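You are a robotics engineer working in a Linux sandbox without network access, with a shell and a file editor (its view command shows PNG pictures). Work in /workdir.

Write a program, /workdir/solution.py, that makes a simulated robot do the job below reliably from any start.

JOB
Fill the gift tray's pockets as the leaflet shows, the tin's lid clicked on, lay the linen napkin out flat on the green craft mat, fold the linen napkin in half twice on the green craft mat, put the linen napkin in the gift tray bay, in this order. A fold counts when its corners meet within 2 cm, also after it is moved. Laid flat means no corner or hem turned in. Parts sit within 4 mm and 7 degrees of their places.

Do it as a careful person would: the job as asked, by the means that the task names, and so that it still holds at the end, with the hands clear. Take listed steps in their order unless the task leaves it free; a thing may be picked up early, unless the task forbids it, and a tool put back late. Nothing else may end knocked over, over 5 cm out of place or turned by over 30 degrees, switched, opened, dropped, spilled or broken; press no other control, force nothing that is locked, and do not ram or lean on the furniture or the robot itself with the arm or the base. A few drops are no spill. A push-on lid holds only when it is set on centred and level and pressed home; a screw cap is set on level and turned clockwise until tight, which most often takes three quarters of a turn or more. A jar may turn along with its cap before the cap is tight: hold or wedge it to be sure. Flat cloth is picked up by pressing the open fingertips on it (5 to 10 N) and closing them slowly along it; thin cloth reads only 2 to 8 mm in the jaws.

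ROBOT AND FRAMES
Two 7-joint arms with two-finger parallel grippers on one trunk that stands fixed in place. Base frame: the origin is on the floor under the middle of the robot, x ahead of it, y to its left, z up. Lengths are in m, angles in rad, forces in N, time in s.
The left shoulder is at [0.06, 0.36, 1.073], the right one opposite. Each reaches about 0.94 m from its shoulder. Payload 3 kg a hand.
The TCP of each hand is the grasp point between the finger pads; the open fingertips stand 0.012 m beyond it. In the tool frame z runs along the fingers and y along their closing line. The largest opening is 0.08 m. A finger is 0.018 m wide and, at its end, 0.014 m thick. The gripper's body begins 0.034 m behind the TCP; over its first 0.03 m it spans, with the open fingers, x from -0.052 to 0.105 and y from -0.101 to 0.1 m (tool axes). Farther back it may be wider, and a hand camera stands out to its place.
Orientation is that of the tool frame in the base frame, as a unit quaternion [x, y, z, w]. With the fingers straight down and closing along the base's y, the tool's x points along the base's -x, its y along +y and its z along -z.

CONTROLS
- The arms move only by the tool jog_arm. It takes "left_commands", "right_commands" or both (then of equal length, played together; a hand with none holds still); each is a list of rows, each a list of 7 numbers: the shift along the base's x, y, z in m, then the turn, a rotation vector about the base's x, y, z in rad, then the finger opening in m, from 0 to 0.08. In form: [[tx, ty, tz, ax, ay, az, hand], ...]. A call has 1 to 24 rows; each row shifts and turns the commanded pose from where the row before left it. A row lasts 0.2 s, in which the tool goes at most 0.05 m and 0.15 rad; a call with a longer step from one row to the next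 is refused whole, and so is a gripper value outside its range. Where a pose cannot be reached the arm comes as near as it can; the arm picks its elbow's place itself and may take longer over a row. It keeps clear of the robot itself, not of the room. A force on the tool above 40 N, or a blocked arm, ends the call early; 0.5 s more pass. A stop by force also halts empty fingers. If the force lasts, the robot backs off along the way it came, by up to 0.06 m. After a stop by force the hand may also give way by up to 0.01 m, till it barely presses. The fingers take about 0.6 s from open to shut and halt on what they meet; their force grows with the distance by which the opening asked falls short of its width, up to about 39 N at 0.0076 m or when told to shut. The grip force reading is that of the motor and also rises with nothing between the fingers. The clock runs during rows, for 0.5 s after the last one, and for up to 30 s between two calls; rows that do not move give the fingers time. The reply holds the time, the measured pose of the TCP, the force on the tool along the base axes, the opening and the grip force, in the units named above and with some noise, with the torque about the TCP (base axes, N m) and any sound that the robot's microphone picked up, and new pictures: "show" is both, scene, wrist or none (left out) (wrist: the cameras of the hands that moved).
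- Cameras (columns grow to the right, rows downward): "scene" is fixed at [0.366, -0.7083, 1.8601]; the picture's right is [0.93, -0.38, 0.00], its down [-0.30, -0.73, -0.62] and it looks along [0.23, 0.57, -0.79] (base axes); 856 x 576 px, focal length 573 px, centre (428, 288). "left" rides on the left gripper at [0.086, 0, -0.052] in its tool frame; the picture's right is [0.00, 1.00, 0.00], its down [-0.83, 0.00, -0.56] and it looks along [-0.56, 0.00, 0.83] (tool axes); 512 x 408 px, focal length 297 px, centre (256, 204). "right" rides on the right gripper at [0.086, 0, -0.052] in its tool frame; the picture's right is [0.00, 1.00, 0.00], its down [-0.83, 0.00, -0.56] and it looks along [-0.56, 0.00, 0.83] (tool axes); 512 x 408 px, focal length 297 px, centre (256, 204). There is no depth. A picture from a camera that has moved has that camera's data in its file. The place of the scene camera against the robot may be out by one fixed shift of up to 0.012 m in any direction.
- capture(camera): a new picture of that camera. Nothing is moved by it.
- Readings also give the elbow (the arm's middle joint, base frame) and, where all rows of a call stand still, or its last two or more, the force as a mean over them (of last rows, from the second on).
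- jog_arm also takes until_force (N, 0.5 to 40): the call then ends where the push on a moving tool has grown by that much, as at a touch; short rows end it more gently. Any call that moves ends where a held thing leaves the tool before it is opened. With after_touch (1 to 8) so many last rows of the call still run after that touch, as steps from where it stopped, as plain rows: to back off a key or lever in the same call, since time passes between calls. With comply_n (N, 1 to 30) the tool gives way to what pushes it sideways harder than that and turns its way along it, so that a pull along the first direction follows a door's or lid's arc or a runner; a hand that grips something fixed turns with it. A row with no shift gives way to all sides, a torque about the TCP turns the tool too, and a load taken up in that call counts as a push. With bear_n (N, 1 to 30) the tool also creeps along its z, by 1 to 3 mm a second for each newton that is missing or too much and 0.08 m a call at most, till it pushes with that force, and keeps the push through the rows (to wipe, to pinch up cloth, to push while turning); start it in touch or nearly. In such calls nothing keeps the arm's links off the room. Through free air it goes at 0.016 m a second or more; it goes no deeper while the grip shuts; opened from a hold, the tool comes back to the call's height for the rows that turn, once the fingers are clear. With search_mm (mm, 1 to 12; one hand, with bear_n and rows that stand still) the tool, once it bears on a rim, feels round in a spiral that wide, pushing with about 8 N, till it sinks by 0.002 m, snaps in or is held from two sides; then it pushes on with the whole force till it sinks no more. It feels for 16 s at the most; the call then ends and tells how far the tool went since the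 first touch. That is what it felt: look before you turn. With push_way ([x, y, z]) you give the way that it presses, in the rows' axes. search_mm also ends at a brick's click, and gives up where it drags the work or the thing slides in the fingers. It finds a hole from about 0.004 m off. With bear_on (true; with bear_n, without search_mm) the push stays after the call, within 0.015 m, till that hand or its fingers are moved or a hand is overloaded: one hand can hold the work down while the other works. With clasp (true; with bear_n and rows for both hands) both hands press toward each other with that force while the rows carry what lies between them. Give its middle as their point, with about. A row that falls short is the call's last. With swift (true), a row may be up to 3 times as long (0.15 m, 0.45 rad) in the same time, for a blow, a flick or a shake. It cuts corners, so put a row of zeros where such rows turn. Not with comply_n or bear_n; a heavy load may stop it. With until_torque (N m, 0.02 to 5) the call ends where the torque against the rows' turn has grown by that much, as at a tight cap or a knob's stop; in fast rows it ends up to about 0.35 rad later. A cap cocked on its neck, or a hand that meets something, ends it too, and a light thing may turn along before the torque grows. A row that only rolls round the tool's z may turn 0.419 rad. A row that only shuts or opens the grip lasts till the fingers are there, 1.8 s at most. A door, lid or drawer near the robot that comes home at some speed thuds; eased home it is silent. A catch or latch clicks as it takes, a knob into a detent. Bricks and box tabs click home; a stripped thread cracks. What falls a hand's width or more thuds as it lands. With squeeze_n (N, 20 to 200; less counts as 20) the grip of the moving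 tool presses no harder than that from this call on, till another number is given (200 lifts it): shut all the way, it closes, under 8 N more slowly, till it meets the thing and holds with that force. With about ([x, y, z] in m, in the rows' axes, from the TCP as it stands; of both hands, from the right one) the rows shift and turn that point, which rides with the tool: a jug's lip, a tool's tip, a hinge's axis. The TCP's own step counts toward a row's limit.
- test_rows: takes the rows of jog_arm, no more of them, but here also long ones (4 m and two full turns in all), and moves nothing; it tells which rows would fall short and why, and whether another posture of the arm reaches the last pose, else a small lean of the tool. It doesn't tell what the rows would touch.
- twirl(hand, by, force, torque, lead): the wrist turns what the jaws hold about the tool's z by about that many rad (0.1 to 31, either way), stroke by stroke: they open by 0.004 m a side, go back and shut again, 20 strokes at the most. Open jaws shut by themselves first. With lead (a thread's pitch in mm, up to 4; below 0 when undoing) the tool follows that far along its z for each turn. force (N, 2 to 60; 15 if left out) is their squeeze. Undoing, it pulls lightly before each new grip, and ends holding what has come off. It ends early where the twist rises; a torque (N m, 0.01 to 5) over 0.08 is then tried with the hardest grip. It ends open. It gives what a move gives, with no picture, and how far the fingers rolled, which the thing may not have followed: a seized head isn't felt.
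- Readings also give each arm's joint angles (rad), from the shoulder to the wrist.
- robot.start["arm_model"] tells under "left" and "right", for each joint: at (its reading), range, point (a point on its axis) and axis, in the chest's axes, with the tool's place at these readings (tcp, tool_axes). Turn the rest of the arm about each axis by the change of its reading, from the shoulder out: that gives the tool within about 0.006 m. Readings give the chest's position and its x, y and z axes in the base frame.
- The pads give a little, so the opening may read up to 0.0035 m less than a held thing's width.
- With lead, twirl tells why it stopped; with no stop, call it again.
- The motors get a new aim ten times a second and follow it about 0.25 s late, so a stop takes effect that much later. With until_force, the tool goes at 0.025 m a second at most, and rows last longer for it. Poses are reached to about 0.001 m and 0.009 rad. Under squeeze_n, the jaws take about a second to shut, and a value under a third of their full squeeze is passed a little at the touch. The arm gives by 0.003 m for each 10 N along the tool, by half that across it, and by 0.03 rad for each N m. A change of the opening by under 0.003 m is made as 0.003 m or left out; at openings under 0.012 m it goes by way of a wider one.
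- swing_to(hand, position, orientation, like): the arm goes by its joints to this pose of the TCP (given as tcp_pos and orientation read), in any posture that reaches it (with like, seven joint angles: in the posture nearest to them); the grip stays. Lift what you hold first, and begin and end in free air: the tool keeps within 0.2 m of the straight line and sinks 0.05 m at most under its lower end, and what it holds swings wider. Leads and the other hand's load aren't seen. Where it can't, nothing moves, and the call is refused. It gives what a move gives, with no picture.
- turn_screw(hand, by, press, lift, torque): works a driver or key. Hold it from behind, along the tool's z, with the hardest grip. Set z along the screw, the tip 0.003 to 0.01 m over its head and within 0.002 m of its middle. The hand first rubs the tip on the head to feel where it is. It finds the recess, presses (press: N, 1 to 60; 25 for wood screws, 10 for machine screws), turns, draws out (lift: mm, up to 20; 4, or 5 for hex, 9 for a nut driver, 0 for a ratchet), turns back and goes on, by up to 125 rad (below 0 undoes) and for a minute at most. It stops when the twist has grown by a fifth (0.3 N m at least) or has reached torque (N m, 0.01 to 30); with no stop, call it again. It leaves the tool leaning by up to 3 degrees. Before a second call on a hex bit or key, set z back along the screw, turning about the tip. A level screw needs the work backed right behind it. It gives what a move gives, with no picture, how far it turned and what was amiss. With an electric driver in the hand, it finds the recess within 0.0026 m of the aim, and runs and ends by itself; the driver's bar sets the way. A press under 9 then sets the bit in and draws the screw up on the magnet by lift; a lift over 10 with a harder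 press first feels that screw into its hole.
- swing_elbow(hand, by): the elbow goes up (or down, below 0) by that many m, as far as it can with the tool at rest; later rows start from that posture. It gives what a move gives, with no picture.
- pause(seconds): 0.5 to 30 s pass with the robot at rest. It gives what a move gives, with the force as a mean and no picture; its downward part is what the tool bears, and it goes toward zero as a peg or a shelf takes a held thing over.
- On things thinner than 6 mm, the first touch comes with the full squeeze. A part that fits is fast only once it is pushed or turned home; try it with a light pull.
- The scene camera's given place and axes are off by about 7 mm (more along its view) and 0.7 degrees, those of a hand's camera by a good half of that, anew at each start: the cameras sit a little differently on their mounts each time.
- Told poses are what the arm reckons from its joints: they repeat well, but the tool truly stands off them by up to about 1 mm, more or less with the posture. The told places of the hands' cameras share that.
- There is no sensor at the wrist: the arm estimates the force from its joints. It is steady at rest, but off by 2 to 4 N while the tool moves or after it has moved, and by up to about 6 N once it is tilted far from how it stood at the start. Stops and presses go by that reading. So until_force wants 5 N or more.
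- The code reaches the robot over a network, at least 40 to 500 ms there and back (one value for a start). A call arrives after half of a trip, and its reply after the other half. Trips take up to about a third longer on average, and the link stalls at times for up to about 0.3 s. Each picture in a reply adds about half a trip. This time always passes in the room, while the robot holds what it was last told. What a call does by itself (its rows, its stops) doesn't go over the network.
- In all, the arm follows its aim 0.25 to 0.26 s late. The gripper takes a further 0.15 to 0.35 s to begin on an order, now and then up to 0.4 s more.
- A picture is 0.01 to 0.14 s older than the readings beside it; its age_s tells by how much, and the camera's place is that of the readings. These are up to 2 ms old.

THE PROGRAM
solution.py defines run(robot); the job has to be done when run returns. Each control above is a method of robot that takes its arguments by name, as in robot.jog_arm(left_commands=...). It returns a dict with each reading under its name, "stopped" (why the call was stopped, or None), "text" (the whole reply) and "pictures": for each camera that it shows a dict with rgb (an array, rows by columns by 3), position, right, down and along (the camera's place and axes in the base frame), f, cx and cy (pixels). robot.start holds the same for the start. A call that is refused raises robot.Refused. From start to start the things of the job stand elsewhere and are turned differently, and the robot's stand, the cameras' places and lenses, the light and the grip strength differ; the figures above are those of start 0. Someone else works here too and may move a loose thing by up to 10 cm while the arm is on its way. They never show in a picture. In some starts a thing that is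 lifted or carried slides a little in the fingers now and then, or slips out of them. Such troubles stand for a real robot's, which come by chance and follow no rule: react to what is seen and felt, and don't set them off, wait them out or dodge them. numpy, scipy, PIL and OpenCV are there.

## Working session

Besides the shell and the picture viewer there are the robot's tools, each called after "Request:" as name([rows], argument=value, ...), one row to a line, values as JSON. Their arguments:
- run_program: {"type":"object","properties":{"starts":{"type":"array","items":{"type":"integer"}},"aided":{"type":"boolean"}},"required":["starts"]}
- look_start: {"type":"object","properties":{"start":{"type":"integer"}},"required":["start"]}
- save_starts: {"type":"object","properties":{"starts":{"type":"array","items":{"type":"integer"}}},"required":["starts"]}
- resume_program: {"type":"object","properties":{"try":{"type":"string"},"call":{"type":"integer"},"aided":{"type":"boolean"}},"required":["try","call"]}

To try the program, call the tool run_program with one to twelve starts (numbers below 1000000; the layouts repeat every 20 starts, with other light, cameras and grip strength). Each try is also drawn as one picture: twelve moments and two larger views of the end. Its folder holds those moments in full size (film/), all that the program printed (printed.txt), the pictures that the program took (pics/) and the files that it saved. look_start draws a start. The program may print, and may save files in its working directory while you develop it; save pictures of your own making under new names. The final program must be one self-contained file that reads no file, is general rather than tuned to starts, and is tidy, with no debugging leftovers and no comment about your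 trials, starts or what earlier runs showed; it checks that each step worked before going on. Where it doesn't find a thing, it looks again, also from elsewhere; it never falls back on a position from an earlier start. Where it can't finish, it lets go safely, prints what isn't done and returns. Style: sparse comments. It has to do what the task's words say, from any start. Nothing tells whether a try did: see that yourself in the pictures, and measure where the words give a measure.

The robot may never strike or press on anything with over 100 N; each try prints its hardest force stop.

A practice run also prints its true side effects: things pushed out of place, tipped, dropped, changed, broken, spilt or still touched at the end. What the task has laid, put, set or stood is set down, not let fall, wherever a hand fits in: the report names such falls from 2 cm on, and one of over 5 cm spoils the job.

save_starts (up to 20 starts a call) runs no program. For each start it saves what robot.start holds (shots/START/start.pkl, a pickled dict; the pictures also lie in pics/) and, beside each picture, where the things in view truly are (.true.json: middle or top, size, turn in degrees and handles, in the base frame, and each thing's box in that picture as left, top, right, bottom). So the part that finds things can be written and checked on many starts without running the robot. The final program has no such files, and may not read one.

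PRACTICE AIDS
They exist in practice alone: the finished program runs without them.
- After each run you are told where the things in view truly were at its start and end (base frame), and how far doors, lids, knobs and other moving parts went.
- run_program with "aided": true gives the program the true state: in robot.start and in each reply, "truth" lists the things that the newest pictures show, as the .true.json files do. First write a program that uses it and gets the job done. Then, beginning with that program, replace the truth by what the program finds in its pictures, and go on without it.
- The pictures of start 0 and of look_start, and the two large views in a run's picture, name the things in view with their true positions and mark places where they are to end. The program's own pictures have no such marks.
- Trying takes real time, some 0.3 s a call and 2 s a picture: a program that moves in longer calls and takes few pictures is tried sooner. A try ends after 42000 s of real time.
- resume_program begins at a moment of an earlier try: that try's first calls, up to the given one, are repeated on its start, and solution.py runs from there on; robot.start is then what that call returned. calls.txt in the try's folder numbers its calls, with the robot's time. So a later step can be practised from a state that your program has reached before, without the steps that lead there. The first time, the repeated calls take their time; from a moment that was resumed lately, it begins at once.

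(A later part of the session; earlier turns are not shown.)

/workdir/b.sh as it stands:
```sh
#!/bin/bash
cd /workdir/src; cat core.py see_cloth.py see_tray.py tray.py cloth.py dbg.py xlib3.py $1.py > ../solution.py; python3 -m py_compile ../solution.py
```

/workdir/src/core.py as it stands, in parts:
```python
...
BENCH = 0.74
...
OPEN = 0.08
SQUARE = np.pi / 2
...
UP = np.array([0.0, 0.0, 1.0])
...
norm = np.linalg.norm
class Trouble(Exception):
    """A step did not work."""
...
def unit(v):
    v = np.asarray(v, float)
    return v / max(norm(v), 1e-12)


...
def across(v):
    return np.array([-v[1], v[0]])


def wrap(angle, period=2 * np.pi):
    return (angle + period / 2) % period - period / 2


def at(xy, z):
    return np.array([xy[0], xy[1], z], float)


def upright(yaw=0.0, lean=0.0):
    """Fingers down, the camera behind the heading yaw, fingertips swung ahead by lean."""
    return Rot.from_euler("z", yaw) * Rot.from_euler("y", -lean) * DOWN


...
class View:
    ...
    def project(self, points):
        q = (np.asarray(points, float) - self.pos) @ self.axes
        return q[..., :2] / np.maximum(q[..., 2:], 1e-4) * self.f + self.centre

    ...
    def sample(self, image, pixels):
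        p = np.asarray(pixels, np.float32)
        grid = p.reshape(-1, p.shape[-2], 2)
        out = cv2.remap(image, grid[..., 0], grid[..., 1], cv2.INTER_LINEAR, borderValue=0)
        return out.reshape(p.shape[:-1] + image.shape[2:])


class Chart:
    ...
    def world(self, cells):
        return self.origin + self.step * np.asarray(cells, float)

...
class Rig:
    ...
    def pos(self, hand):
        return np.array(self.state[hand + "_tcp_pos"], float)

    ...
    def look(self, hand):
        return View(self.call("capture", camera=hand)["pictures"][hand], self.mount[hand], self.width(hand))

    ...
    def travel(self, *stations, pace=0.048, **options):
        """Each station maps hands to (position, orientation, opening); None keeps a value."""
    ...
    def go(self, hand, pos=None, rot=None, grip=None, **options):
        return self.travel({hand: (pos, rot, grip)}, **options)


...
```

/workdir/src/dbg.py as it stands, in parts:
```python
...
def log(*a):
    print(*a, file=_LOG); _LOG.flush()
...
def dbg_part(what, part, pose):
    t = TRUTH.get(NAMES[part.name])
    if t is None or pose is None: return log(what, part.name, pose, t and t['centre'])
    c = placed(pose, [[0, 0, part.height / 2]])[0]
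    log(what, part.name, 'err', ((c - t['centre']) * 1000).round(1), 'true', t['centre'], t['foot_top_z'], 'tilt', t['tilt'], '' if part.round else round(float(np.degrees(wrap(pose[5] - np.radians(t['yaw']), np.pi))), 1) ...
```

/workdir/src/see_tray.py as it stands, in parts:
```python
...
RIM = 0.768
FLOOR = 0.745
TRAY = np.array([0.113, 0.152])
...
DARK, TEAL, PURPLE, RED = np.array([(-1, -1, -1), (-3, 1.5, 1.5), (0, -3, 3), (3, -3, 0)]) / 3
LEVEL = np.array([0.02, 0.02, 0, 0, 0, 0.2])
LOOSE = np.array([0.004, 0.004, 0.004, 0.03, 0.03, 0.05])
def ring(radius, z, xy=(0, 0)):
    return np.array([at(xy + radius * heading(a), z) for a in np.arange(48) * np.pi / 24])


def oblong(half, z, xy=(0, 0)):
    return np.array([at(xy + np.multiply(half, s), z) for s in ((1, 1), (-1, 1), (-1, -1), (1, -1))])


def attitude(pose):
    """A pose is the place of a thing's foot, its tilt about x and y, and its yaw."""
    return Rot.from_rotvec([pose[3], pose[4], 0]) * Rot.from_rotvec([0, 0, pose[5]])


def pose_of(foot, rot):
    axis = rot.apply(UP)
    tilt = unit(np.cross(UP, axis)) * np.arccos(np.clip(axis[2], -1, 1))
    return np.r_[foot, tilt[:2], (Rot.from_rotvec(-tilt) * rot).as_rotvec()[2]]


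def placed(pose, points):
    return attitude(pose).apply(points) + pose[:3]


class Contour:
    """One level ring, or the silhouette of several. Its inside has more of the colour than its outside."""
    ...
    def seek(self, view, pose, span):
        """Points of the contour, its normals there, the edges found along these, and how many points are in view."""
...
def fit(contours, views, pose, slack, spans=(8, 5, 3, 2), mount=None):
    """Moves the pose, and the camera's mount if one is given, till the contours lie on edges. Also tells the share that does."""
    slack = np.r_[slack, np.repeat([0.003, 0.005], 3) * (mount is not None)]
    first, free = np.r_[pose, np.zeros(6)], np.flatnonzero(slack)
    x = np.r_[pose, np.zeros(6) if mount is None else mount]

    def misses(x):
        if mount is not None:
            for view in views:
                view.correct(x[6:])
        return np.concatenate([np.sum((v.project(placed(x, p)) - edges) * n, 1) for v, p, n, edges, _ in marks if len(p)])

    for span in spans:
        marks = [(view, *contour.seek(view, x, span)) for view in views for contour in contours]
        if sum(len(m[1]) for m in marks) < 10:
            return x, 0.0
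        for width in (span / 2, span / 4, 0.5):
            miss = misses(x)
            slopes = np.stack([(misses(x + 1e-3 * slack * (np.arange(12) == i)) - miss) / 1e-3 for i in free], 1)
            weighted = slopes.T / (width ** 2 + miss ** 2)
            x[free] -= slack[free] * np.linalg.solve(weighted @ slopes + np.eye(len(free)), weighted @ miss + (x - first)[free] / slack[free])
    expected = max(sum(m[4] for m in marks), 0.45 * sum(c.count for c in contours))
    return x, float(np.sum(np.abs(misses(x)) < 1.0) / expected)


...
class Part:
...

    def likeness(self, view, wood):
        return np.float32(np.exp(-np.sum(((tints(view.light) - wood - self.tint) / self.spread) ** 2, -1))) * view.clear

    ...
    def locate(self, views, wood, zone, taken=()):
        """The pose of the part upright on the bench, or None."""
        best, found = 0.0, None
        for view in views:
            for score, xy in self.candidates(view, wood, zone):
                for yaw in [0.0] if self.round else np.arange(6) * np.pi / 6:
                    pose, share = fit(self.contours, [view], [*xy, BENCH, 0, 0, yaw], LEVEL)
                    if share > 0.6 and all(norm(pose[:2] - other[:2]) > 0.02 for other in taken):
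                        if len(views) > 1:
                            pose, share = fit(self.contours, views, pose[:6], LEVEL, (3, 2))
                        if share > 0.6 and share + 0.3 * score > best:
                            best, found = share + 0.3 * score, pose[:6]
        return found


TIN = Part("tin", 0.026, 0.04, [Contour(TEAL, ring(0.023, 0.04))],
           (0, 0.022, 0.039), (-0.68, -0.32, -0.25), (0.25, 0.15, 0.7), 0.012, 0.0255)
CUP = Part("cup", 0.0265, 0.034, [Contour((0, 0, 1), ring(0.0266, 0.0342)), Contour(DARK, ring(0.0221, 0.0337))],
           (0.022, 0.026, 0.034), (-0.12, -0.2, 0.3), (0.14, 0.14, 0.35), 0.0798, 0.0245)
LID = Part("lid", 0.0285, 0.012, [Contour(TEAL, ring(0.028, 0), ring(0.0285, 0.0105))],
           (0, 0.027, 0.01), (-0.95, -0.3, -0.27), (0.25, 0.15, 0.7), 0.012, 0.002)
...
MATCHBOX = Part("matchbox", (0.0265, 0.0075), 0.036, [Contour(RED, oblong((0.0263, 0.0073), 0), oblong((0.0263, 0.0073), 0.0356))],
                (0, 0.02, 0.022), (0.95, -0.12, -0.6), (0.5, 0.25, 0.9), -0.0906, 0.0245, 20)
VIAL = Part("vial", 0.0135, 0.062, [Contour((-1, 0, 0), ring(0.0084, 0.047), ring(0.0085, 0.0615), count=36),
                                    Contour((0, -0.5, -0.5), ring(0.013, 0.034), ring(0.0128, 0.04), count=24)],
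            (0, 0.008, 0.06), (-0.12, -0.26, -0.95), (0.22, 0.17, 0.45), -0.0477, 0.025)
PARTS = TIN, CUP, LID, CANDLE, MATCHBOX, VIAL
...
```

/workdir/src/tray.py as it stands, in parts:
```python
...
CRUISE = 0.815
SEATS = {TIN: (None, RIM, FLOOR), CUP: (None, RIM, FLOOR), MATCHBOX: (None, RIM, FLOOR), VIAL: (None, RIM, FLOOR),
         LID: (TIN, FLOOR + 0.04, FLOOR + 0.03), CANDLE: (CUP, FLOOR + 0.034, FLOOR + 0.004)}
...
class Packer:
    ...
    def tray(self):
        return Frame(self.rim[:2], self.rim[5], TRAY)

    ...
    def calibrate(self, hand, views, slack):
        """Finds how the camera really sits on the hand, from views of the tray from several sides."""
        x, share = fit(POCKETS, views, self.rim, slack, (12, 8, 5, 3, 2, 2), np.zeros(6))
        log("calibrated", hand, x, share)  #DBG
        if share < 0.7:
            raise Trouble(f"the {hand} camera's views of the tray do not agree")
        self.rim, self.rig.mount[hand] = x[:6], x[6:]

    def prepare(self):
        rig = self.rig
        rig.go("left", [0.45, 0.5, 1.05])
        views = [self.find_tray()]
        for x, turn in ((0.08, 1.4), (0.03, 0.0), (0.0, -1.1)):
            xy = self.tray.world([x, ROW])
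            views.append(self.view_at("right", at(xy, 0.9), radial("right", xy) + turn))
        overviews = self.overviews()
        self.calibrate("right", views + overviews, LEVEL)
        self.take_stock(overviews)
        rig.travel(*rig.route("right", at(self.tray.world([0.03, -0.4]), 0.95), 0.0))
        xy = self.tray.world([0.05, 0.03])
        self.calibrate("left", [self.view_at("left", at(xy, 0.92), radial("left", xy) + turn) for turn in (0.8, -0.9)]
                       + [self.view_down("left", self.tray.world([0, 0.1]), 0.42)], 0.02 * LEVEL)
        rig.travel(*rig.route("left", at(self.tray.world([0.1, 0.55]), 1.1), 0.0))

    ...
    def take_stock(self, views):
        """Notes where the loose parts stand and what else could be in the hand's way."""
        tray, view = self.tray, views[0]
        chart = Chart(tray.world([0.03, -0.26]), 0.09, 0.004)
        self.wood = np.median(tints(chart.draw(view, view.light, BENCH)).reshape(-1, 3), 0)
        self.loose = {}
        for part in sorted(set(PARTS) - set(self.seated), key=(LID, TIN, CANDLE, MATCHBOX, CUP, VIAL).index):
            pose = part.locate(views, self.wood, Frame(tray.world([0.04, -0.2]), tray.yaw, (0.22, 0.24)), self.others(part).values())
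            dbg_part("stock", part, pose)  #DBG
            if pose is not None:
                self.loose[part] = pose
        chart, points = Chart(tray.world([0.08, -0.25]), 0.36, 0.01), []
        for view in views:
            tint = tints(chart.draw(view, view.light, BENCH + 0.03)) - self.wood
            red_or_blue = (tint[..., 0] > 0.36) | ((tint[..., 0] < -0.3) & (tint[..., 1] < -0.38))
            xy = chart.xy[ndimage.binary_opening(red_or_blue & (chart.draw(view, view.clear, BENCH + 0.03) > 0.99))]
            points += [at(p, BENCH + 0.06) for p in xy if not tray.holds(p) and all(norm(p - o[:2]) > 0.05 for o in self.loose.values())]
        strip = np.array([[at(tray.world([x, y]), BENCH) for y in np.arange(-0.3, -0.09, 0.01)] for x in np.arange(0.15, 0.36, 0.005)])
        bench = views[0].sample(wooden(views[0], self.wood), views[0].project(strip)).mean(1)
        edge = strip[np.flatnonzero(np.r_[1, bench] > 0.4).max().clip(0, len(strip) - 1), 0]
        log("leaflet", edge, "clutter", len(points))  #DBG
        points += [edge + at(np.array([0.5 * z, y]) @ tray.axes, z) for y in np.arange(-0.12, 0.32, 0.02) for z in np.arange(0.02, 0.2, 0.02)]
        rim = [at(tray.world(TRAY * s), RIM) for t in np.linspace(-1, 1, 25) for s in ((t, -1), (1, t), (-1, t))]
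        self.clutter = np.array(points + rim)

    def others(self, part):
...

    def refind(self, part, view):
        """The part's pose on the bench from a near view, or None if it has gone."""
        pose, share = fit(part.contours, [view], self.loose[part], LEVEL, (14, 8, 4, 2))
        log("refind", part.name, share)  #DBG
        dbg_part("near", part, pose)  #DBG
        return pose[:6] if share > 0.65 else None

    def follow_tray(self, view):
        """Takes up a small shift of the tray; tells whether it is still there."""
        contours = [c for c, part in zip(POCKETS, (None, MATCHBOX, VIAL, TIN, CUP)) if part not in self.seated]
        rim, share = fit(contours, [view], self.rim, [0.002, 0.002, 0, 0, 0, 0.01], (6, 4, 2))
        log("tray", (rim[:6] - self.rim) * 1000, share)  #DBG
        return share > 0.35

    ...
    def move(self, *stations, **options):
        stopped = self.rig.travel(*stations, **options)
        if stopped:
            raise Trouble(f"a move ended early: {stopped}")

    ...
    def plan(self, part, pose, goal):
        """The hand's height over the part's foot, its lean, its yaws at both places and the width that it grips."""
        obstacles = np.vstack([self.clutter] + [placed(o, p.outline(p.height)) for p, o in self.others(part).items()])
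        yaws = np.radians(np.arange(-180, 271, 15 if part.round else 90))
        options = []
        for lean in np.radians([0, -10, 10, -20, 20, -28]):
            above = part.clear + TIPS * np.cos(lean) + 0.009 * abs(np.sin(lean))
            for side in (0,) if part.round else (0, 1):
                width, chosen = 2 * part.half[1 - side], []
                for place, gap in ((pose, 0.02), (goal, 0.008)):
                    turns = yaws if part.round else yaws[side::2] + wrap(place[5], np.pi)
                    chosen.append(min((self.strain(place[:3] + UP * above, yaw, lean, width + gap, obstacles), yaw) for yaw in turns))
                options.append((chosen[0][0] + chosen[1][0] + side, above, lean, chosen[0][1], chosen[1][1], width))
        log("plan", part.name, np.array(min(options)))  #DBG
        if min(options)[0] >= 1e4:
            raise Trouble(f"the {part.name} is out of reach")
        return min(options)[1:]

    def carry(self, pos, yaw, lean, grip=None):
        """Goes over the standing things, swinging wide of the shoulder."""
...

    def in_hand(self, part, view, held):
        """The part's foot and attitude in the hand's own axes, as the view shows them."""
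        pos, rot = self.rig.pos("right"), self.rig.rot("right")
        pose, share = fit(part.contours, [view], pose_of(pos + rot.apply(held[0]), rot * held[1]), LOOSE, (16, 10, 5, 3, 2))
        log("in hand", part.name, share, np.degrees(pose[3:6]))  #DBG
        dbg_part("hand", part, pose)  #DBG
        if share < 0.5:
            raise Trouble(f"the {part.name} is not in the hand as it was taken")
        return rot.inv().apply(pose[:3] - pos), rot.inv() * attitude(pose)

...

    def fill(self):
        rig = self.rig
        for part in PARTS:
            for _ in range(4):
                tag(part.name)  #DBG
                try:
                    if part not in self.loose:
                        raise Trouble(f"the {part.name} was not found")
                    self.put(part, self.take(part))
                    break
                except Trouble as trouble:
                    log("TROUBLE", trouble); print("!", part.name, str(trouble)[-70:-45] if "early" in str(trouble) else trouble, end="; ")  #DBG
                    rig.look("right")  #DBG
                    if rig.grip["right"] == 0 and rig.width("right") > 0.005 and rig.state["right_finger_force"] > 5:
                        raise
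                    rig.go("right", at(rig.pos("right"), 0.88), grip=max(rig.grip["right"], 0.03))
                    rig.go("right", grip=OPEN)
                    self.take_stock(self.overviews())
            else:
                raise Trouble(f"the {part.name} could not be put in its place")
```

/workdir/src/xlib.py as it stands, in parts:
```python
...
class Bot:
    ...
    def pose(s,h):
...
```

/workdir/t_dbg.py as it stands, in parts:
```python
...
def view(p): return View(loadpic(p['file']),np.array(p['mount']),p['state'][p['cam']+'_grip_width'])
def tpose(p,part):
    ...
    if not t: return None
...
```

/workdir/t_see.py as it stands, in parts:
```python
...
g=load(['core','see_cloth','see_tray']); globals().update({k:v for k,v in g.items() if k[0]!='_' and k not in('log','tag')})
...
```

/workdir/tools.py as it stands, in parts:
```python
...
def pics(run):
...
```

View /workdir/v/a.png

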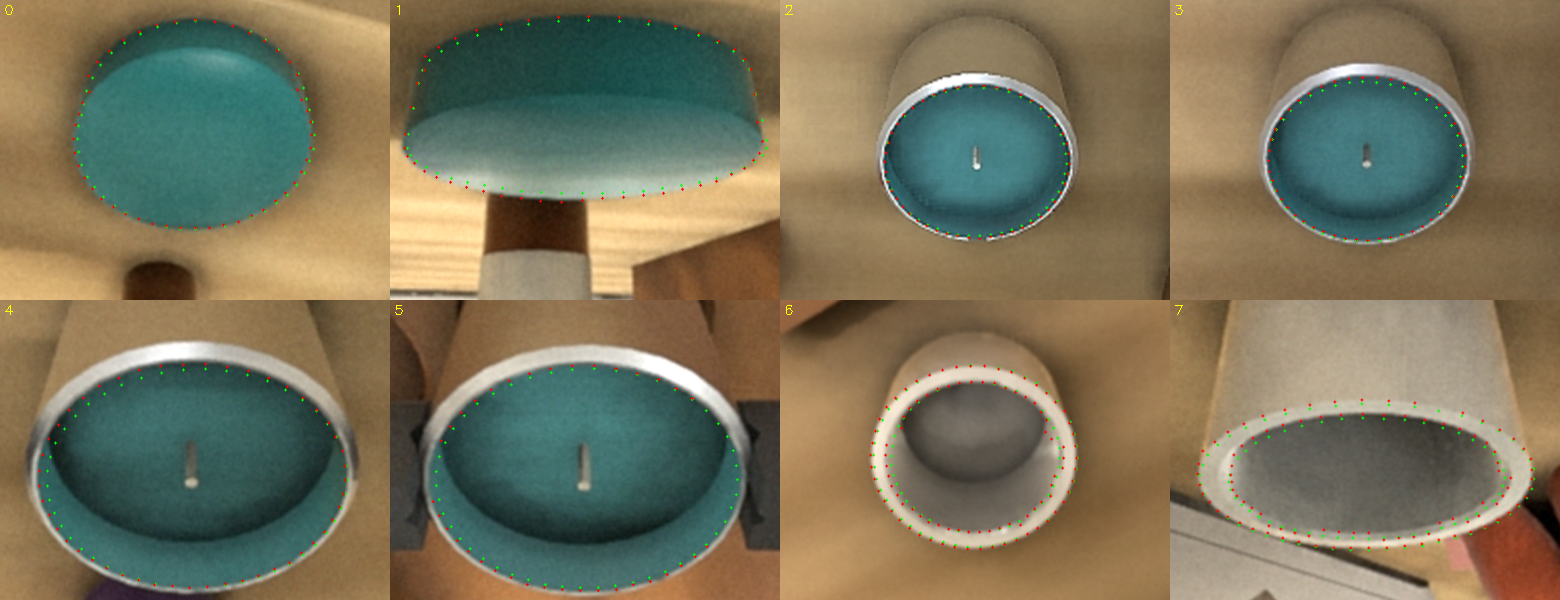

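```bash
cd /workdir; python3 - <<'E'
s=open('/workdir/src/see_tray.py').read()
s=s.replace('''    return x, float(np.sum(np.abs(misses(x)) < 1.0) / expected)
''','''    allowed = max(1.0, 0.0006 * views[0].f / norm(views[0].pos - x[:3]))
    return x, float(np.sum(np.abs(misses(x)) < allowed) / expected)
''')
s=s.replace('''    def likeness(self''','''    def fit(self, views, pose, slack=LEVEL, spans=(8, 5, 3, 2)):
        x, share = fit(self.contours, views, pose, np.r_[slack[:5], slack[5] * (not self.round)], spans)
        return x[:6], share

    def likeness(self''')
s=s.replace('fit(self.contours, [view], [*xy, BENCH, 0, 0, yaw], LEVEL)','self.fit([view], [*xy, BENCH, 0, 0, yaw])').replace('fit(self.contours, views, pose[:6], LEVEL, (3, 2))','self.fit(views, pose, LEVEL, (3, 2))').replace('share + 0.3 * score, pose[:6]','share + 0.3 * score, pose')
s=s.replace('FLOOR = 0.745','FLOOR = 0.752')
open('/workdir/src/see_tray.py','w').write(s)
E
cat > t_dim.py <<'E'
from t_dbg import *
from scipy.optimize import least_squares
D=[]
for r in sorted(glob.glob('runs/032*')):
    P=[p for p in pics(r) if p['cam']=='right' and p['tag']!='prep' and p['state']['right_tcp_pos'][2]<0.87]
    D+=[(p,view(p)) for p in P]
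M=dict(tin=(lambda g:[Contour(TEAL,ring(g[0],g[1]))],[.0235,.04]),
cup=(lambda g:[Contour((0,0,1),ring(g[0],g[1])),Contour(DARK,ring(g[2],g[3]))],[.0265,.034,.0222,.034]),
lid=(lambda g:[Contour(TEAL,ring(g[0],0),ring(g[1],g[2]))],[.0283,.0283,.0115]),
candle=(lambda g:[Contour(PURPLE,ring(g[0],0),ring(g[1],g[2]))],[.019,.022,.045]),
matchbox=(lambda g:[Contour(RED,oblong(g[:2],0),oblong(g[:2],g[2]))],[.0265,.0075,.036]),
vial=(lambda g:[Contour((-1,0,0),ring(g[0],g[1]),ring(g[2],g[3]),count=36),Contour((0,-.5,-.5),ring(g[4],g[5]),ring(g[6],g[7]),count=24)],[.0085,.047,.0085,.062,.013,.034,.013,.039]))
for part in PARTS:
    name=part.name; mk,g0=M[name]; g_=np.array(g0); use=[]
    for p,v in D:
        x=tpose(p,part)
        if x is None or abs(x[2]-BENCH)>0.0015: continue
        x[2]=BENCH
        if v.sample(v.clear,v.project(placed(x,ring(0.02,0.03)))[None]).mean()<1 or norm(v.pos-x[:3])>0.24: continue
        use.append((v,x))
    use=use[::max(1,len(use)//30)]
    for it in range(4):
        A=[];B=[];S=[];E=[]
        for v,x in use:
                y,s=fit(mk(g_),[v],x,[.02,.02,0,0,0,0 if part.round else 0.2],(6,4,3))
                if s<0.3: continue
                S.append(s); w=v.axes.T@at(y[:2]-x[:2],0); E.append([(y[:2]-x[:2])@unit(x[:2]-v.pos[:2])])
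                for ci,c in enumerate(mk(g_)):
                    p,n,e,_=c.seek(v,y,3)
                    if len(p)==0: continue
                    def sup(cc): return (v.project(placed(y,cc.points))@n.T).max(0)
                    base=sup(c); J=np.stack([(sup(mk(g_+1e-4*(np.arange(len(g_))==i))[ci])-base)/1e-4 for i in range(len(g_))],1)
                    Jp=np.stack([np.sum((v.project(placed(y,p)+1e-4*d)-v.project(placed(y,p)))*n,1)/1e-4 for d in np.eye(3)[:2]],1)
                    if len(mk(g_))==1: J=J-Jp@np.linalg.lstsq(Jp,J,rcond=None)[0]
                    A.append(J);B.append(np.sum((e-v.project(placed(y,p)))*n,1))
        A=np.vstack(A);B=np.concatenate(B); g_=g_+least_squares(lambda d:np.r_[A@d-B,(g_+d-g0)/0.001]/0.4,np.zeros(len(g_)),loss='cauchy',x_scale=1e-3).x
    print(name,(g_*1000).round(1),len(S),np.mean(S).round(2),np.min(S).round(2),np.median(np.abs(B)).round(2),'radial bias',(np.mean(E)*1000).round(2),(np.std(E)*1000).round(2))
E
python3 t_dim.py
```

```text
tin [23.3 40.2] 46 0.92 0.6 0.25 radial bias -0.73 0.58
cup [26.5 34.3 22.1 33.4] 25 0.82 0.51 0.25 radial bias -1.39 0.85
lid [28.1 28.1 11.6] 16 0.86 0.62 0.5 radial bias -0.12 0.55Traceback (most recent call last):
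  File "/workdir/t_dim.py", line 36, in <module>
    A=np.vstack(A);B=np.concatenate(B); g_=g_+least_squares(lambda d:np.r_[A@d-B,(g_+d-g0)/0.001]/0.4,np.zeros(len(g_)),loss='cauchy',x_scale=1e-3).x
    return _nx.concatenate(arrs, 0, dtype=dtype, casting=casting)
           ~~~~~~~~~~~~~~~^^^^^^^^^^^^^^^^^^^^^^^^^^^^^^^^^^^^^^^
ValueError: need at least one array to concatenate
```

```bash
cd /workdir; sed -e 's/for ci,c in enumerate(mk(g_)):/y=x\n                for ci,c in enumerate(mk(g_)):/; s/if len(mk(g_))==1: J=.*$/pass/; s/c.seek(v,y,3)/c.seek(v,y,5)/; s/for part in PARTS:/for part in PARTS[:3]:/; s/\/0.4,np.zeros/\/2,np.zeros/' t_dim.py > t_dim2.py; python3 t_dim2.py; python3 - <<'E'
from t_dbg import *
for r in sorted(glob.glob('runs/032*')):
    P=[p for p in pics(r) if p['cam']=='right' and p['tag']!='prep']; print(r,(np.array(P[0]['mount'])*1000).round(1))
    for part in PARTS[:3]:
        E=[]
        for p in P:
            x=tpose(p,part); v=view(p)
            if p['tag']!=part.name or x is None or abs(x[2]-BENCH)>0.0015 or p['state']['right_tcp_pos'][2]>0.87: continue
            x[2]=BENCH; y,s=part.fit([v],x); d=unit(x[:2]-v.pos[:2]); y2,s2=part.fit([v],x,LOOSE*[1,1,1,0,0,0])
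            E.append((round(p['state']['right_tcp_pos'][2],2),*[round(float(q)*1000,1) for q in((y-x)[:2]@d,(y-x)[:2]@across(d),(y2-x)[:2]@d,y2[2]-BENCH)]))
        print('  ',part.name,sorted(set(E))[::max(1,len(set(E))//3)])
E
```

```text
tin [23.6 39.6] 46 0.89 0.54 1.0 radial bias -0.05 0.46
cup [26.8 33.  22.3 32. ] 25 0.88 0.78 0.75 radial bias -0.04 0.68
lid [28.1 28.2 11.7] 16 0.85 0.69 1.0 radial bias -0.1 0.51
runs/032_start16 [ 2.3  0.9 -5.  -0.1 -1.5  0. ]
   tin [(0.78, -1.5, 0.5, -2.9, 1.9), (0.78, -1.1, 1.0, -2.4, 2.0), (0.85, -0.8, 0.7, -1.6, 1.7)]
   cup []
   lid []
runs/032_start17 [-2.   1.2  1.8 -1.8  4.  -3. ]
   tin [(0.78, -1.8, 0.7, -4.1, 2.0), (0.78, -1.7, 0.7, -4.2, 2.1), (0.85, -0.9, 0.8, -1.7, 1.3)]
   cup []
   lid []
runs/032_start2 [-0.2 -0.1 -4.  -0.7 -3.3 -2.8]
   tin [(0.78, -0.5, 0.4, -1.8, 1.1), (0.85, -0.2, 0.4, -1.5, 2.5), (0.85, -0.1, 0.5, -1.4, 2.5), (0.85, -0.0, 0.3, -1.3, 2.3)]
   cup []
   lid []
runs/032_start3 [-2.2  0.8 -1.  -6.3 -3.8  1.6]
   tin [(0.78, -1.1, -1.0, -1.9, 1.0), (0.78, -1.0, -0.9, -1.9, 1.2), (0.78, -1.0, -0.7, -1.9, 1.2), (0.85, -0.3, -0.6, -0.5, 0.4), (0.85, -0.2, -0.6, -0.4, 0.4)]
   cup [(0.78, -1.1, -0.2, -0.5, -0.3), (0.85, -0.3, -0.5, -0.6, 0.4)]
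   lid [(0.76, -1.2, -0.6, -2.5, 0.8), (0.76, -0.5, -0.4, -1.8, 0.8), (0.84, -0.4, -1.2, -0.2, -0.2)]
runs/032_start7 [-0.2  4.   4.5 11.3  8.6  8.2]
   tin [(0.78, -1.0, -1.0, -1.8, 0.6), (0.78, -0.4, -0.3, -1.2, 1.0), (0.85, -0.4, -0.8, -0.4, 0.0), (0.85, -0.2, -0.4, -0.7, 0.9), (0.85, 0.3, -0.5, -0.1, 0.7)]
   cup [(0.78, -0.1, -0.6, 0.1, -0.2), (0.85, -0.2, -0.6, -0.5, 0.8), (0.85, 0.1, -0.5, -0.4, 1.2), (0.85, 0.1, -0.5, -0.3, 1.0)]
   lid [(0.76, 0.0, -0.2, -0.8, 1.3), (0.76, 0.2, -0.1, -0.6, 1.3), (0.84, 0.7, 0.2, 0.0, 1.0)]
runs/032_start8 [-2.4  3.   4.9 -0.5 -2.8  3.4]
   tin [(0.78, -1.4, 0.2, -2.0, 0.5), (0.78, -1.3, 0.1, -2.2, 0.6), (0.85, -0.9, 0.3, -1.7, 1.3), (0.85, -0.7, 0.5, -1.4, 1.3)]
   cup [(0.78, -2.9, -0.4, -0.8, -1.2), (0.78, -2.7, -0.5, -0.3, -1.4), (0.78, 0.0, 0.0, 0.0, 0.0), (0.85, -1.5, 0.0, -1.0, -0.6)]
   lid []
```

```bash
cd /workdir; python3 - <<'E'
s=open('/workdir/src/see_tray.py').read()
s=s.replace('ring(0.023, 0.04)','ring(0.0234, 0.04)').replace('ring(0.0266, 0.0342)','ring(0.0266, 0.0337)').replace('ring(0.0221, 0.0337)','ring(0.0222, 0.033)').replace('ring(0.028, 0), ring(0.0285, 0.0105)','ring(0.0281, 0), ring(0.0282, 0.0116)')
s=s.replace('0.012, 0.0255)','0.012, 0.019)').replace('0.0798, 0.0245)','0.0798, 0.0185)').replace('-0.0906, 0.0245, 20)','-0.0906, 0.02, 20)').replace('-0.0477, 0.025)','-0.0477, 0.022)')
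open('/workdir/src/see_tray.py','w').write(s)
s=open('/workdir/src/tray.py').read()
s=s.replace('''        self.rim, self.rig.mount[hand] = x[:6], x[6:]
''','''        self.rig.mount[hand] = x[6:]
        return x[:6]
''').replace('''        self.calibrate("right", views + overviews, LEVEL)''','''        self.rim = self.calibrate("right", views + overviews, LEVEL)''').replace('0.42)], 0.02 * LEVEL)','0.42)], np.zeros(6))')
s=s.replace('''        rim = [at(tray.world(TRAY * s), RIM) for t in np.linspace(-1, 1, 25) for s in ((t, -1), (1, t), (-1, t))]
        self.clutter = np.array(points + rim)
''','''        self.clutter = np.array(points)
''')
s=s.replace('''        yaws = np.radians(np.arange(-180''','''        rim = [at(self.tray.world(TRAY * s), RIM) for t in np.linspace(-1, 1, 25) for s in ((t, -1), (1, t), (-1, t))]
        yaws = np.radians(np.arange(-180''')
s=s.replace('for place, gap in ((pose, 0.02), (goal, 0.008)):','for place, gap, near in ((pose, 0.02, np.vstack([obstacles, rim])), (goal, 0.008, obstacles)):').replace('width + gap, obstacles), yaw)','width + gap, near), yaw)')
a=s.index('    def refind'); b=s.index('    def follow_tray')
s=s[:a]+s[b:]
a=s.index('    def in_hand'); b=s.index('    def fill')
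s=s[:a]+'''    def in_hand(self, part, view, near):
        """The part's pose in the hand's own axes, as the view shows it."""
        pos, rot = self.rig.pos("right"), self.rig.rot("right")
        pose, share = part.fit([view], pose_of(pos + rot.apply(near[0]), rot * near[1]), LOOSE, (16, 10, 5, 3, 3))
        log("in hand", part.name, share, np.degrees(pose[3:6]))  #DBG
        dbg_part("hand", part, pose)  #DBG
        if share < 0.45:
            raise Trouble(f"the {part.name} is not between the fingers")
        return self.to_hand(pose)

    def to_hand(self, pose):
        back = self.rig.rot("right").inv()
        return back.apply(pose[:3] - self.rig.pos("right")), back * attitude(pose)

    def goal(self, part):
        base, _, floor = SEATS[part]
        xy = self.tray.world(part.pocket) if base is None else self.seated[base][:2]
        return np.r_[xy, floor, 0, 0, self.rim[5] + SQUARE]

    def take(self, part):
        rig, known = self.rig, self.loose[part]
        above, lean, yaw, yaw_there, width = self.plan(part, known, self.goal(part))
        self.carry(at(known, max(CRUISE + 0.03, BENCH + above + 0.07)), yaw, lean, min(width + 0.022, OPEN))
        pose, share = part.fit([rig.look("right")], known, LEVEL, (14, 8, 4, 2))
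        log("refind", part.name, share)  #DBG
        dbg_part("near", part, pose)  #DBG
        if share < 0.6:
            raise Trouble(f"the {part.name} has moved")
        rot = upright(yaw + pose[5] - known[5], lean)
        self.move({"right": (at(pose, BENCH + part.height + 0.025), rot)})
        self.move({"right": (at(pose, BENCH + above),)}, until_force=9)
        if abs(self.in_hand(part, rig.look("right"), self.to_hand(pose))[0][1]) > 0.005:
            raise Trouble(f"the {part.name} has moved")
        self.move({"right": (None, None, 0.0)}, squeeze_n=part.squeeze)
        if abs(rig.width("right") - width) > 0.005:
            raise Trouble(f"the {part.name} was not gripped")
        foot, turn = self.to_hand(pose)
        held = foot * [1, 0, 1], turn
        shown = self.in_hand(part, rig.look("right"), held)
        self.move({"right": (at(pose, CRUISE + above),)}, pace=0.025)
        self.carry(at(self.goal(part), CRUISE + above), yaw_there, lean)
        return held, shown

    def slid(self, part, view, held, shown):
        """The hold as it is now: the one that was taken, changed by what the view shows to have changed."""
        now = self.in_hand(part, view, shown)
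        middle = UP * part.height / 2
        shift, turn = now[0] + now[1].apply(middle) - shown[0] - shown[1].apply(middle), now[1] * shown[1].inv()
        log("slid", shift * 1000, np.degrees(turn.as_rotvec()))  #DBG
        shift = shift if norm(shift) > 0.0012 else np.zeros(3)
        turned = turn * held[1] if turn.magnitude() > 0.03 else held[1]
        return held[0] + held[1].apply(middle) + shift - turned.apply(middle), turned

    def aim(self, part, held, z):
        """The hand's pose that has the held part upright over its place, with its foot at z."""
        rot, goal = self.rig.rot("right"), self.goal(part)
        pose = pose_of(np.zeros(3), rot * held[1])
        rot = Rot.from_rotvec([0, 0, 0 if part.round else wrap(goal[5] - pose[5], np.pi)]) * Rot.from_rotvec(at(-pose[3:5], 0)) * rot
        return at(goal, z) - rot.apply(held[0]), rot

    def put(self, part, taken, shown):
        rig, (_, mouth, floor) = self.rig, SEATS[part]
        for z in (mouth + 0.006, mouth + 0.003):
            view = rig.look("right")
            self.follow_tray(view)
            held = self.slid(part, view, taken, shown)
            self.move({"right": self.aim(part, held, z)}, pace=0.02)
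        rig.travel({"right": (rig.aim["right"][0] - UP * (z - floor + 0.006),)}, pace=0.004, until_force=12)
        log("landed", rig.pos("right") + rig.rot("right").apply(held[0]), self.goal(part)[:3])  #DBG
        rig.look("right"); dbg_part("set", part, self.goal(part))  #DBG
        if part is LID:
            rig.travel({"right": (rig.pos("right") - UP * 0.02,)}, pace=0.002, until_force=25)
            log("pressed", rig.pos("right") + rig.rot("right").apply(held[0]))  #DBG
            rig.look("right"); dbg_part("set", part, self.goal(part))  #DBG
        rig.go("right", grip=min(rig.width("right") + 0.012, OPEN))
        self.move({"right": (at(rig.pos("right"), 0.87),)}, pace=0.025)
        view = rig.look("right")
        pose, share = part.fit([view], self.goal(part), [0.003, 0.003, 0, 0, 0, 0.1])
        log("seated", part.name, share, (pose - self.goal(part)) * 1000)  #DBG
        dbg_part("seated", part, pose)  #DBG
        self.follow_tray(view)
        self.seated[part] = pose
        del self.loose[part]
        if part is LID:
            rig.travel({"right": (at(pose, 0.815), upright(rig.yaw("right")), 0.0)})
            rig.travel({"right": (at(pose, 0.79),)}, pace=0.002, until_force=32); rig.look("right"); dbg_part("set", part, self.goal(part))  #DBG
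            rig.travel({"right": (at(pose, 0.86),)})

'''+s[b:]
s=s.replace('self.put(part, self.take(part))','self.put(part, *self.take(part))')
open('/workdir/src/tray.py','w').write(s)
E
./b.sh x20
```

```text
(no output)
```

Request:
run_program(starts=[7,16,2,8], aided=true)

```text
start 7: the program ran to its end; ended at 216 s after 137 calls; force stops 0; side effects: none; picture: runs/033_start7/film.png
truly, at the start (base frame, m): votive cup middle [0.58, -0.196, 0.757], turned -76.0 degrees; candle tin middle [0.498, -0.309, 0.76], turned -106.0 degrees; sealed scent vial middle [0.362, -0.294, 0.771], turned -53.0 degrees; matchbox middle [0.283, -0.301, 0.758], turned -31.0 degrees; votive candle middle [0.628, -0.358, 0.765], turned 90.0 degrees; tin lid middle [0.347, -0.407, 0.746], turned 134.0 degrees; linen napkin middle [0.626, -0.014, 0.762], its own corners [[0.582, -0.112, 0.745], [0.69, -0.056, 0.741], [0.689, -0.035, 0.75], [0.529, 0.051, 0.756]], 22% lying open; green craft mat top [0.535, 0.4, 0.742], turned -90.0 degrees; gift tray bay top [0.415, -0.043, 0.745], turned -90.0 degrees; gift set leaflet middle [0.776, -0.26, 0.883], turned -90.0 degrees; wooden gift tray middle [0.415, -0.08, 0.754], turned -90.0 degrees; blue flower glass middle [0.605, -0.575, 0.77], turned -90.0 degrees; blue flower glass middle [0.515, -0.575, 0.77], turned -90.0 degrees
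truly, at the end (base frame, m): votive cup middle [0.494, -0.193, 0.769], turned -91.0 degrees; candle tin middle [0.426, -0.193, 0.772], turned -92.0 degrees; sealed scent vial middle [0.366, -0.193, 0.783], turned -53.0 degrees; matchbox middle [0.323, -0.193, 0.77], turned 91.0 degrees; votive candle middle [0.493, -0.193, 0.782], turned 105.0 degrees; tin lid middle [0.426, -0.193, 0.789], turned -152.0 degrees; linen napkin middle [0.626, -0.014, 0.762], its own corners [[0.581, -0.112, 0.745], [0.69, -0.056, 0.741], [0.689, -0.035, 0.75], [0.528, 0.05, 0.755]], 22% lying open; gift tray bay top [0.414, -0.043, 0.745], turned -90.0 degrees; wooden gift tray middle [0.414, -0.08, 0.754], turned -90.0 degrees; gift set leaflet middle [0.776, -0.26, 0.883], turned -90.0 degrees; blue flower glass middle [0.515, -0.575, 0.77], turned -90.0 degrees; blue flower glass middle [0.605, -0.575, 0.77], turned -90.0 degrees
filled

start 16: the program ran to its end; ended at 150 s after 137 calls; force stops 0; side effects: none; picture: runs/033_start16/film.png
truly, at the start (base frame, m): votive cup middle [0.663, -0.329, 0.757], turned 79.0 degrees; candle tin middle [0.739, -0.248, 0.76], turned -163.0 degrees; sealed scent vial middle [0.672, -0.235, 0.771], turned 84.0 degrees; matchbox middle [0.543, -0.327, 0.758], turned 83.0 degrees; votive candle middle [0.49, -0.42, 0.765], turned 124.0 degrees; tin lid middle [0.63, -0.446, 0.746], turned -10.0 degrees; linen napkin middle [0.726, -0.015, 0.762], its own corners [[0.681, -0.112, 0.745], [0.79, -0.056, 0.741], [0.789, -0.035, 0.75], [0.629, 0.05, 0.756]], 22% lying open; green craft mat top [0.635, 0.4, 0.742], turned -90.0 degrees; gift tray bay top [0.515, -0.043, 0.745], turned -90.0 degrees; wooden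 gift tray middle [0.515, -0.08, 0.754], turned -90.0 degrees; blue flower glass middle [0.615, -0.575, 0.77], turned -90.0 degrees; gift set leaflet middle [0.876, -0.26, 0.883], turned -90.0 degrees; blue flower glass middle [0.705, -0.575, 0.77], turned -90.0 degrees
truly, at the end (base frame, m): votive cup middle [0.596, -0.191, 0.769], turned 19.0 degrees; candle tin middle [0.528, -0.192, 0.772], turned -141.0 degrees; sealed scent vial middle [0.467, -0.193, 0.783], turned 129.0 degrees; matchbox middle [0.425, -0.192, 0.777], turned 90.0 degrees; votive candle middle [0.595, -0.191, 0.782], turned 154.0 degrees; tin lid middle [0.528, -0.192, 0.789], turned 35.0 degrees; linen napkin middle [0.726, -0.015, 0.762], its own corners [[0.681, -0.112, 0.745], [0.79, -0.056, 0.741], [0.789, -0.035, 0.75], [0.629, 0.05, 0.756]], 22% lying open; green craft mat top [0.635, 0.4, 0.742], turned -90.0 degrees; gift tray bay top [0.515, -0.043, 0.745], turned -90.0 degrees; wooden gift tray middle [0.515, -0.08, 0.754], turned -90.0 degrees; gift set leaflet middle [0.876, -0.26, 0.883], turned -90.0 degrees
filled

start 2: the program ran to its end; ended at 166 s after 139 calls; force stops 0; side effects: none; picture: runs/033_start2/film.png
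truly, at the start (base frame, m): votive cup middle [0.596, -0.469, 0.757], turned -145.0 degrees; candle tin middle [0.437, -0.406, 0.76], turned 97.0 degrees; sealed scent vial middle [0.311, -0.513, 0.771], turned 58.0 degrees; matchbox middle [0.507, -0.496, 0.758], turned 152.0 degrees; votive candle middle [0.589, -0.272, 0.765], turned -72.0 degrees; tin lid middle [0.293, -0.398, 0.746], turned 37.0 degrees; linen napkin middle [0.626, -0.114, 0.762], its own corners [[0.582, -0.212, 0.745], [0.69, -0.156, 0.741], [0.689, -0.135, 0.75], [0.529, -0.049, 0.756]], 22% lying open; green craft mat top [0.535, 0.3, 0.742], turned -90.0 degrees; gift tray bay top [0.415, -0.143, 0.745], turned -90.0 degrees; wooden gift tray middle [0.415, -0.18, 0.754], turned -90.0 degrees; gift set leaflet middle [0.776, -0.36, 0.883], turned -90.0 degrees; blue flower glass middle [0.515, -0.675, 0.77], turned -90.0 degrees
truly, at the end (base frame, m): votive cup middle [0.495, -0.29, 0.769], turned -115.0 degrees; candle tin middle [0.428, -0.293, 0.772], turned 114.0 degrees; sealed scent vial middle [0.367, -0.293, 0.783], turned 88.0 degrees; matchbox middle [0.323, -0.292, 0.77], turned 90.0 degrees; votive candle middle [0.494, -0.291, 0.782], turned -72.0 degrees; tin lid middle [0.428, -0.293, 0.789], turned 95.0 degrees; linen napkin middle [0.626, -0.114, 0.762], its own corners [[0.582, -0.212, 0.745], [0.69, -0.156, 0.741], [0.689, -0.135, 0.75], [0.529, -0.049, 0.756]], 22% lying open; gift tray bay top [0.415, -0.143, 0.745], turned -90.0 degrees; wooden gift tray middle [0.415, -0.18, 0.754], turned -90.0 degrees; gift set leaflet middle [0.776, -0.36, 0.883], turned -90.0 degrees; blue flower glass middle [0.515, -0.675, 0.77], turned -90.0 degrees; blue flower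 glass middle [0.605, -0.675, 0.77], turned -90.0 degrees
filled

start 8: the program ran to its end; ended at 175 s after 137 calls; force stops 0; side effects: none; picture: runs/033_start8/film.png
truly, at the start (base frame, m): votive cup middle [0.778, -0.318, 0.757], turned 174.0 degrees; candle tin middle [0.584, -0.365, 0.76], turned -40.0 degrees; sealed scent vial middle [0.519, -0.469, 0.771], turned 91.0 degrees; matchbox middle [0.461, -0.464, 0.758], turned -105.0 degrees; votive candle middle [0.711, -0.451, 0.765], turned -81.0 degrees; tin lid middle [0.48, -0.34, 0.746], turned 174.0 degrees; linen napkin middle [0.776, -0.065, 0.762], its own corners [[0.731, -0.162, 0.745], [0.84, -0.106, 0.741], [0.839, -0.085, 0.75], [0.679, 0.0, 0.756]], 22% lying open; green craft mat top [0.685, 0.35, 0.742], turned -90.0 degrees; gift tray bay top [0.565, -0.093, 0.745], turned -90.0 degrees; wooden gift tray middle [0.565, -0.13, 0.754], turned -90.0 degrees; gift set leaflet middle [0.925, -0.302, 0.883], turned -90.0 degrees; blue flower glass middle [0.665, -0.625, 0.77], turned -90.0 degrees; blue flower glass middle [0.755, -0.625, 0.77], turned -90.0 degrees
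truly, at the end (base frame, m): votive cup middle [0.647, -0.242, 0.769], turned -172.0 degrees; candle tin middle [0.578, -0.242, 0.772], turned -39.0 degrees; sealed scent vial middle [0.518, -0.242, 0.783], turned 106.0 degrees; matchbox middle [0.475, -0.242, 0.77], turned -91.0 degrees; votive candle middle [0.647, -0.241, 0.782], turned -52.0 degrees; tin lid middle [0.578, -0.242, 0.789], turned -111.0 degrees; linen napkin middle [0.776, -0.065, 0.762], its own corners [[0.732, -0.162, 0.745], [0.84, -0.106, 0.741], [0.839, -0.085, 0.75], [0.679, 0.001, 0.756]], 22% lying open; green craft mat top [0.685, 0.35, 0.742], turned -90.0 degrees; gift tray bay top [0.566, -0.093, 0.745], turned -90.0 degrees; wooden gift tray middle [0.566, -0.13, 0.754], turned -90.0 degrees; gift set leaflet middle [0.925, -0.302, 0.883], turned -90.0 degrees; blue flower glass middle [0.665, -0.625, 0.77], turned -90.0 degrees; blue flower glass middle [0.755, -0.625, 0.77], turned -90.0 degrees
filled
```

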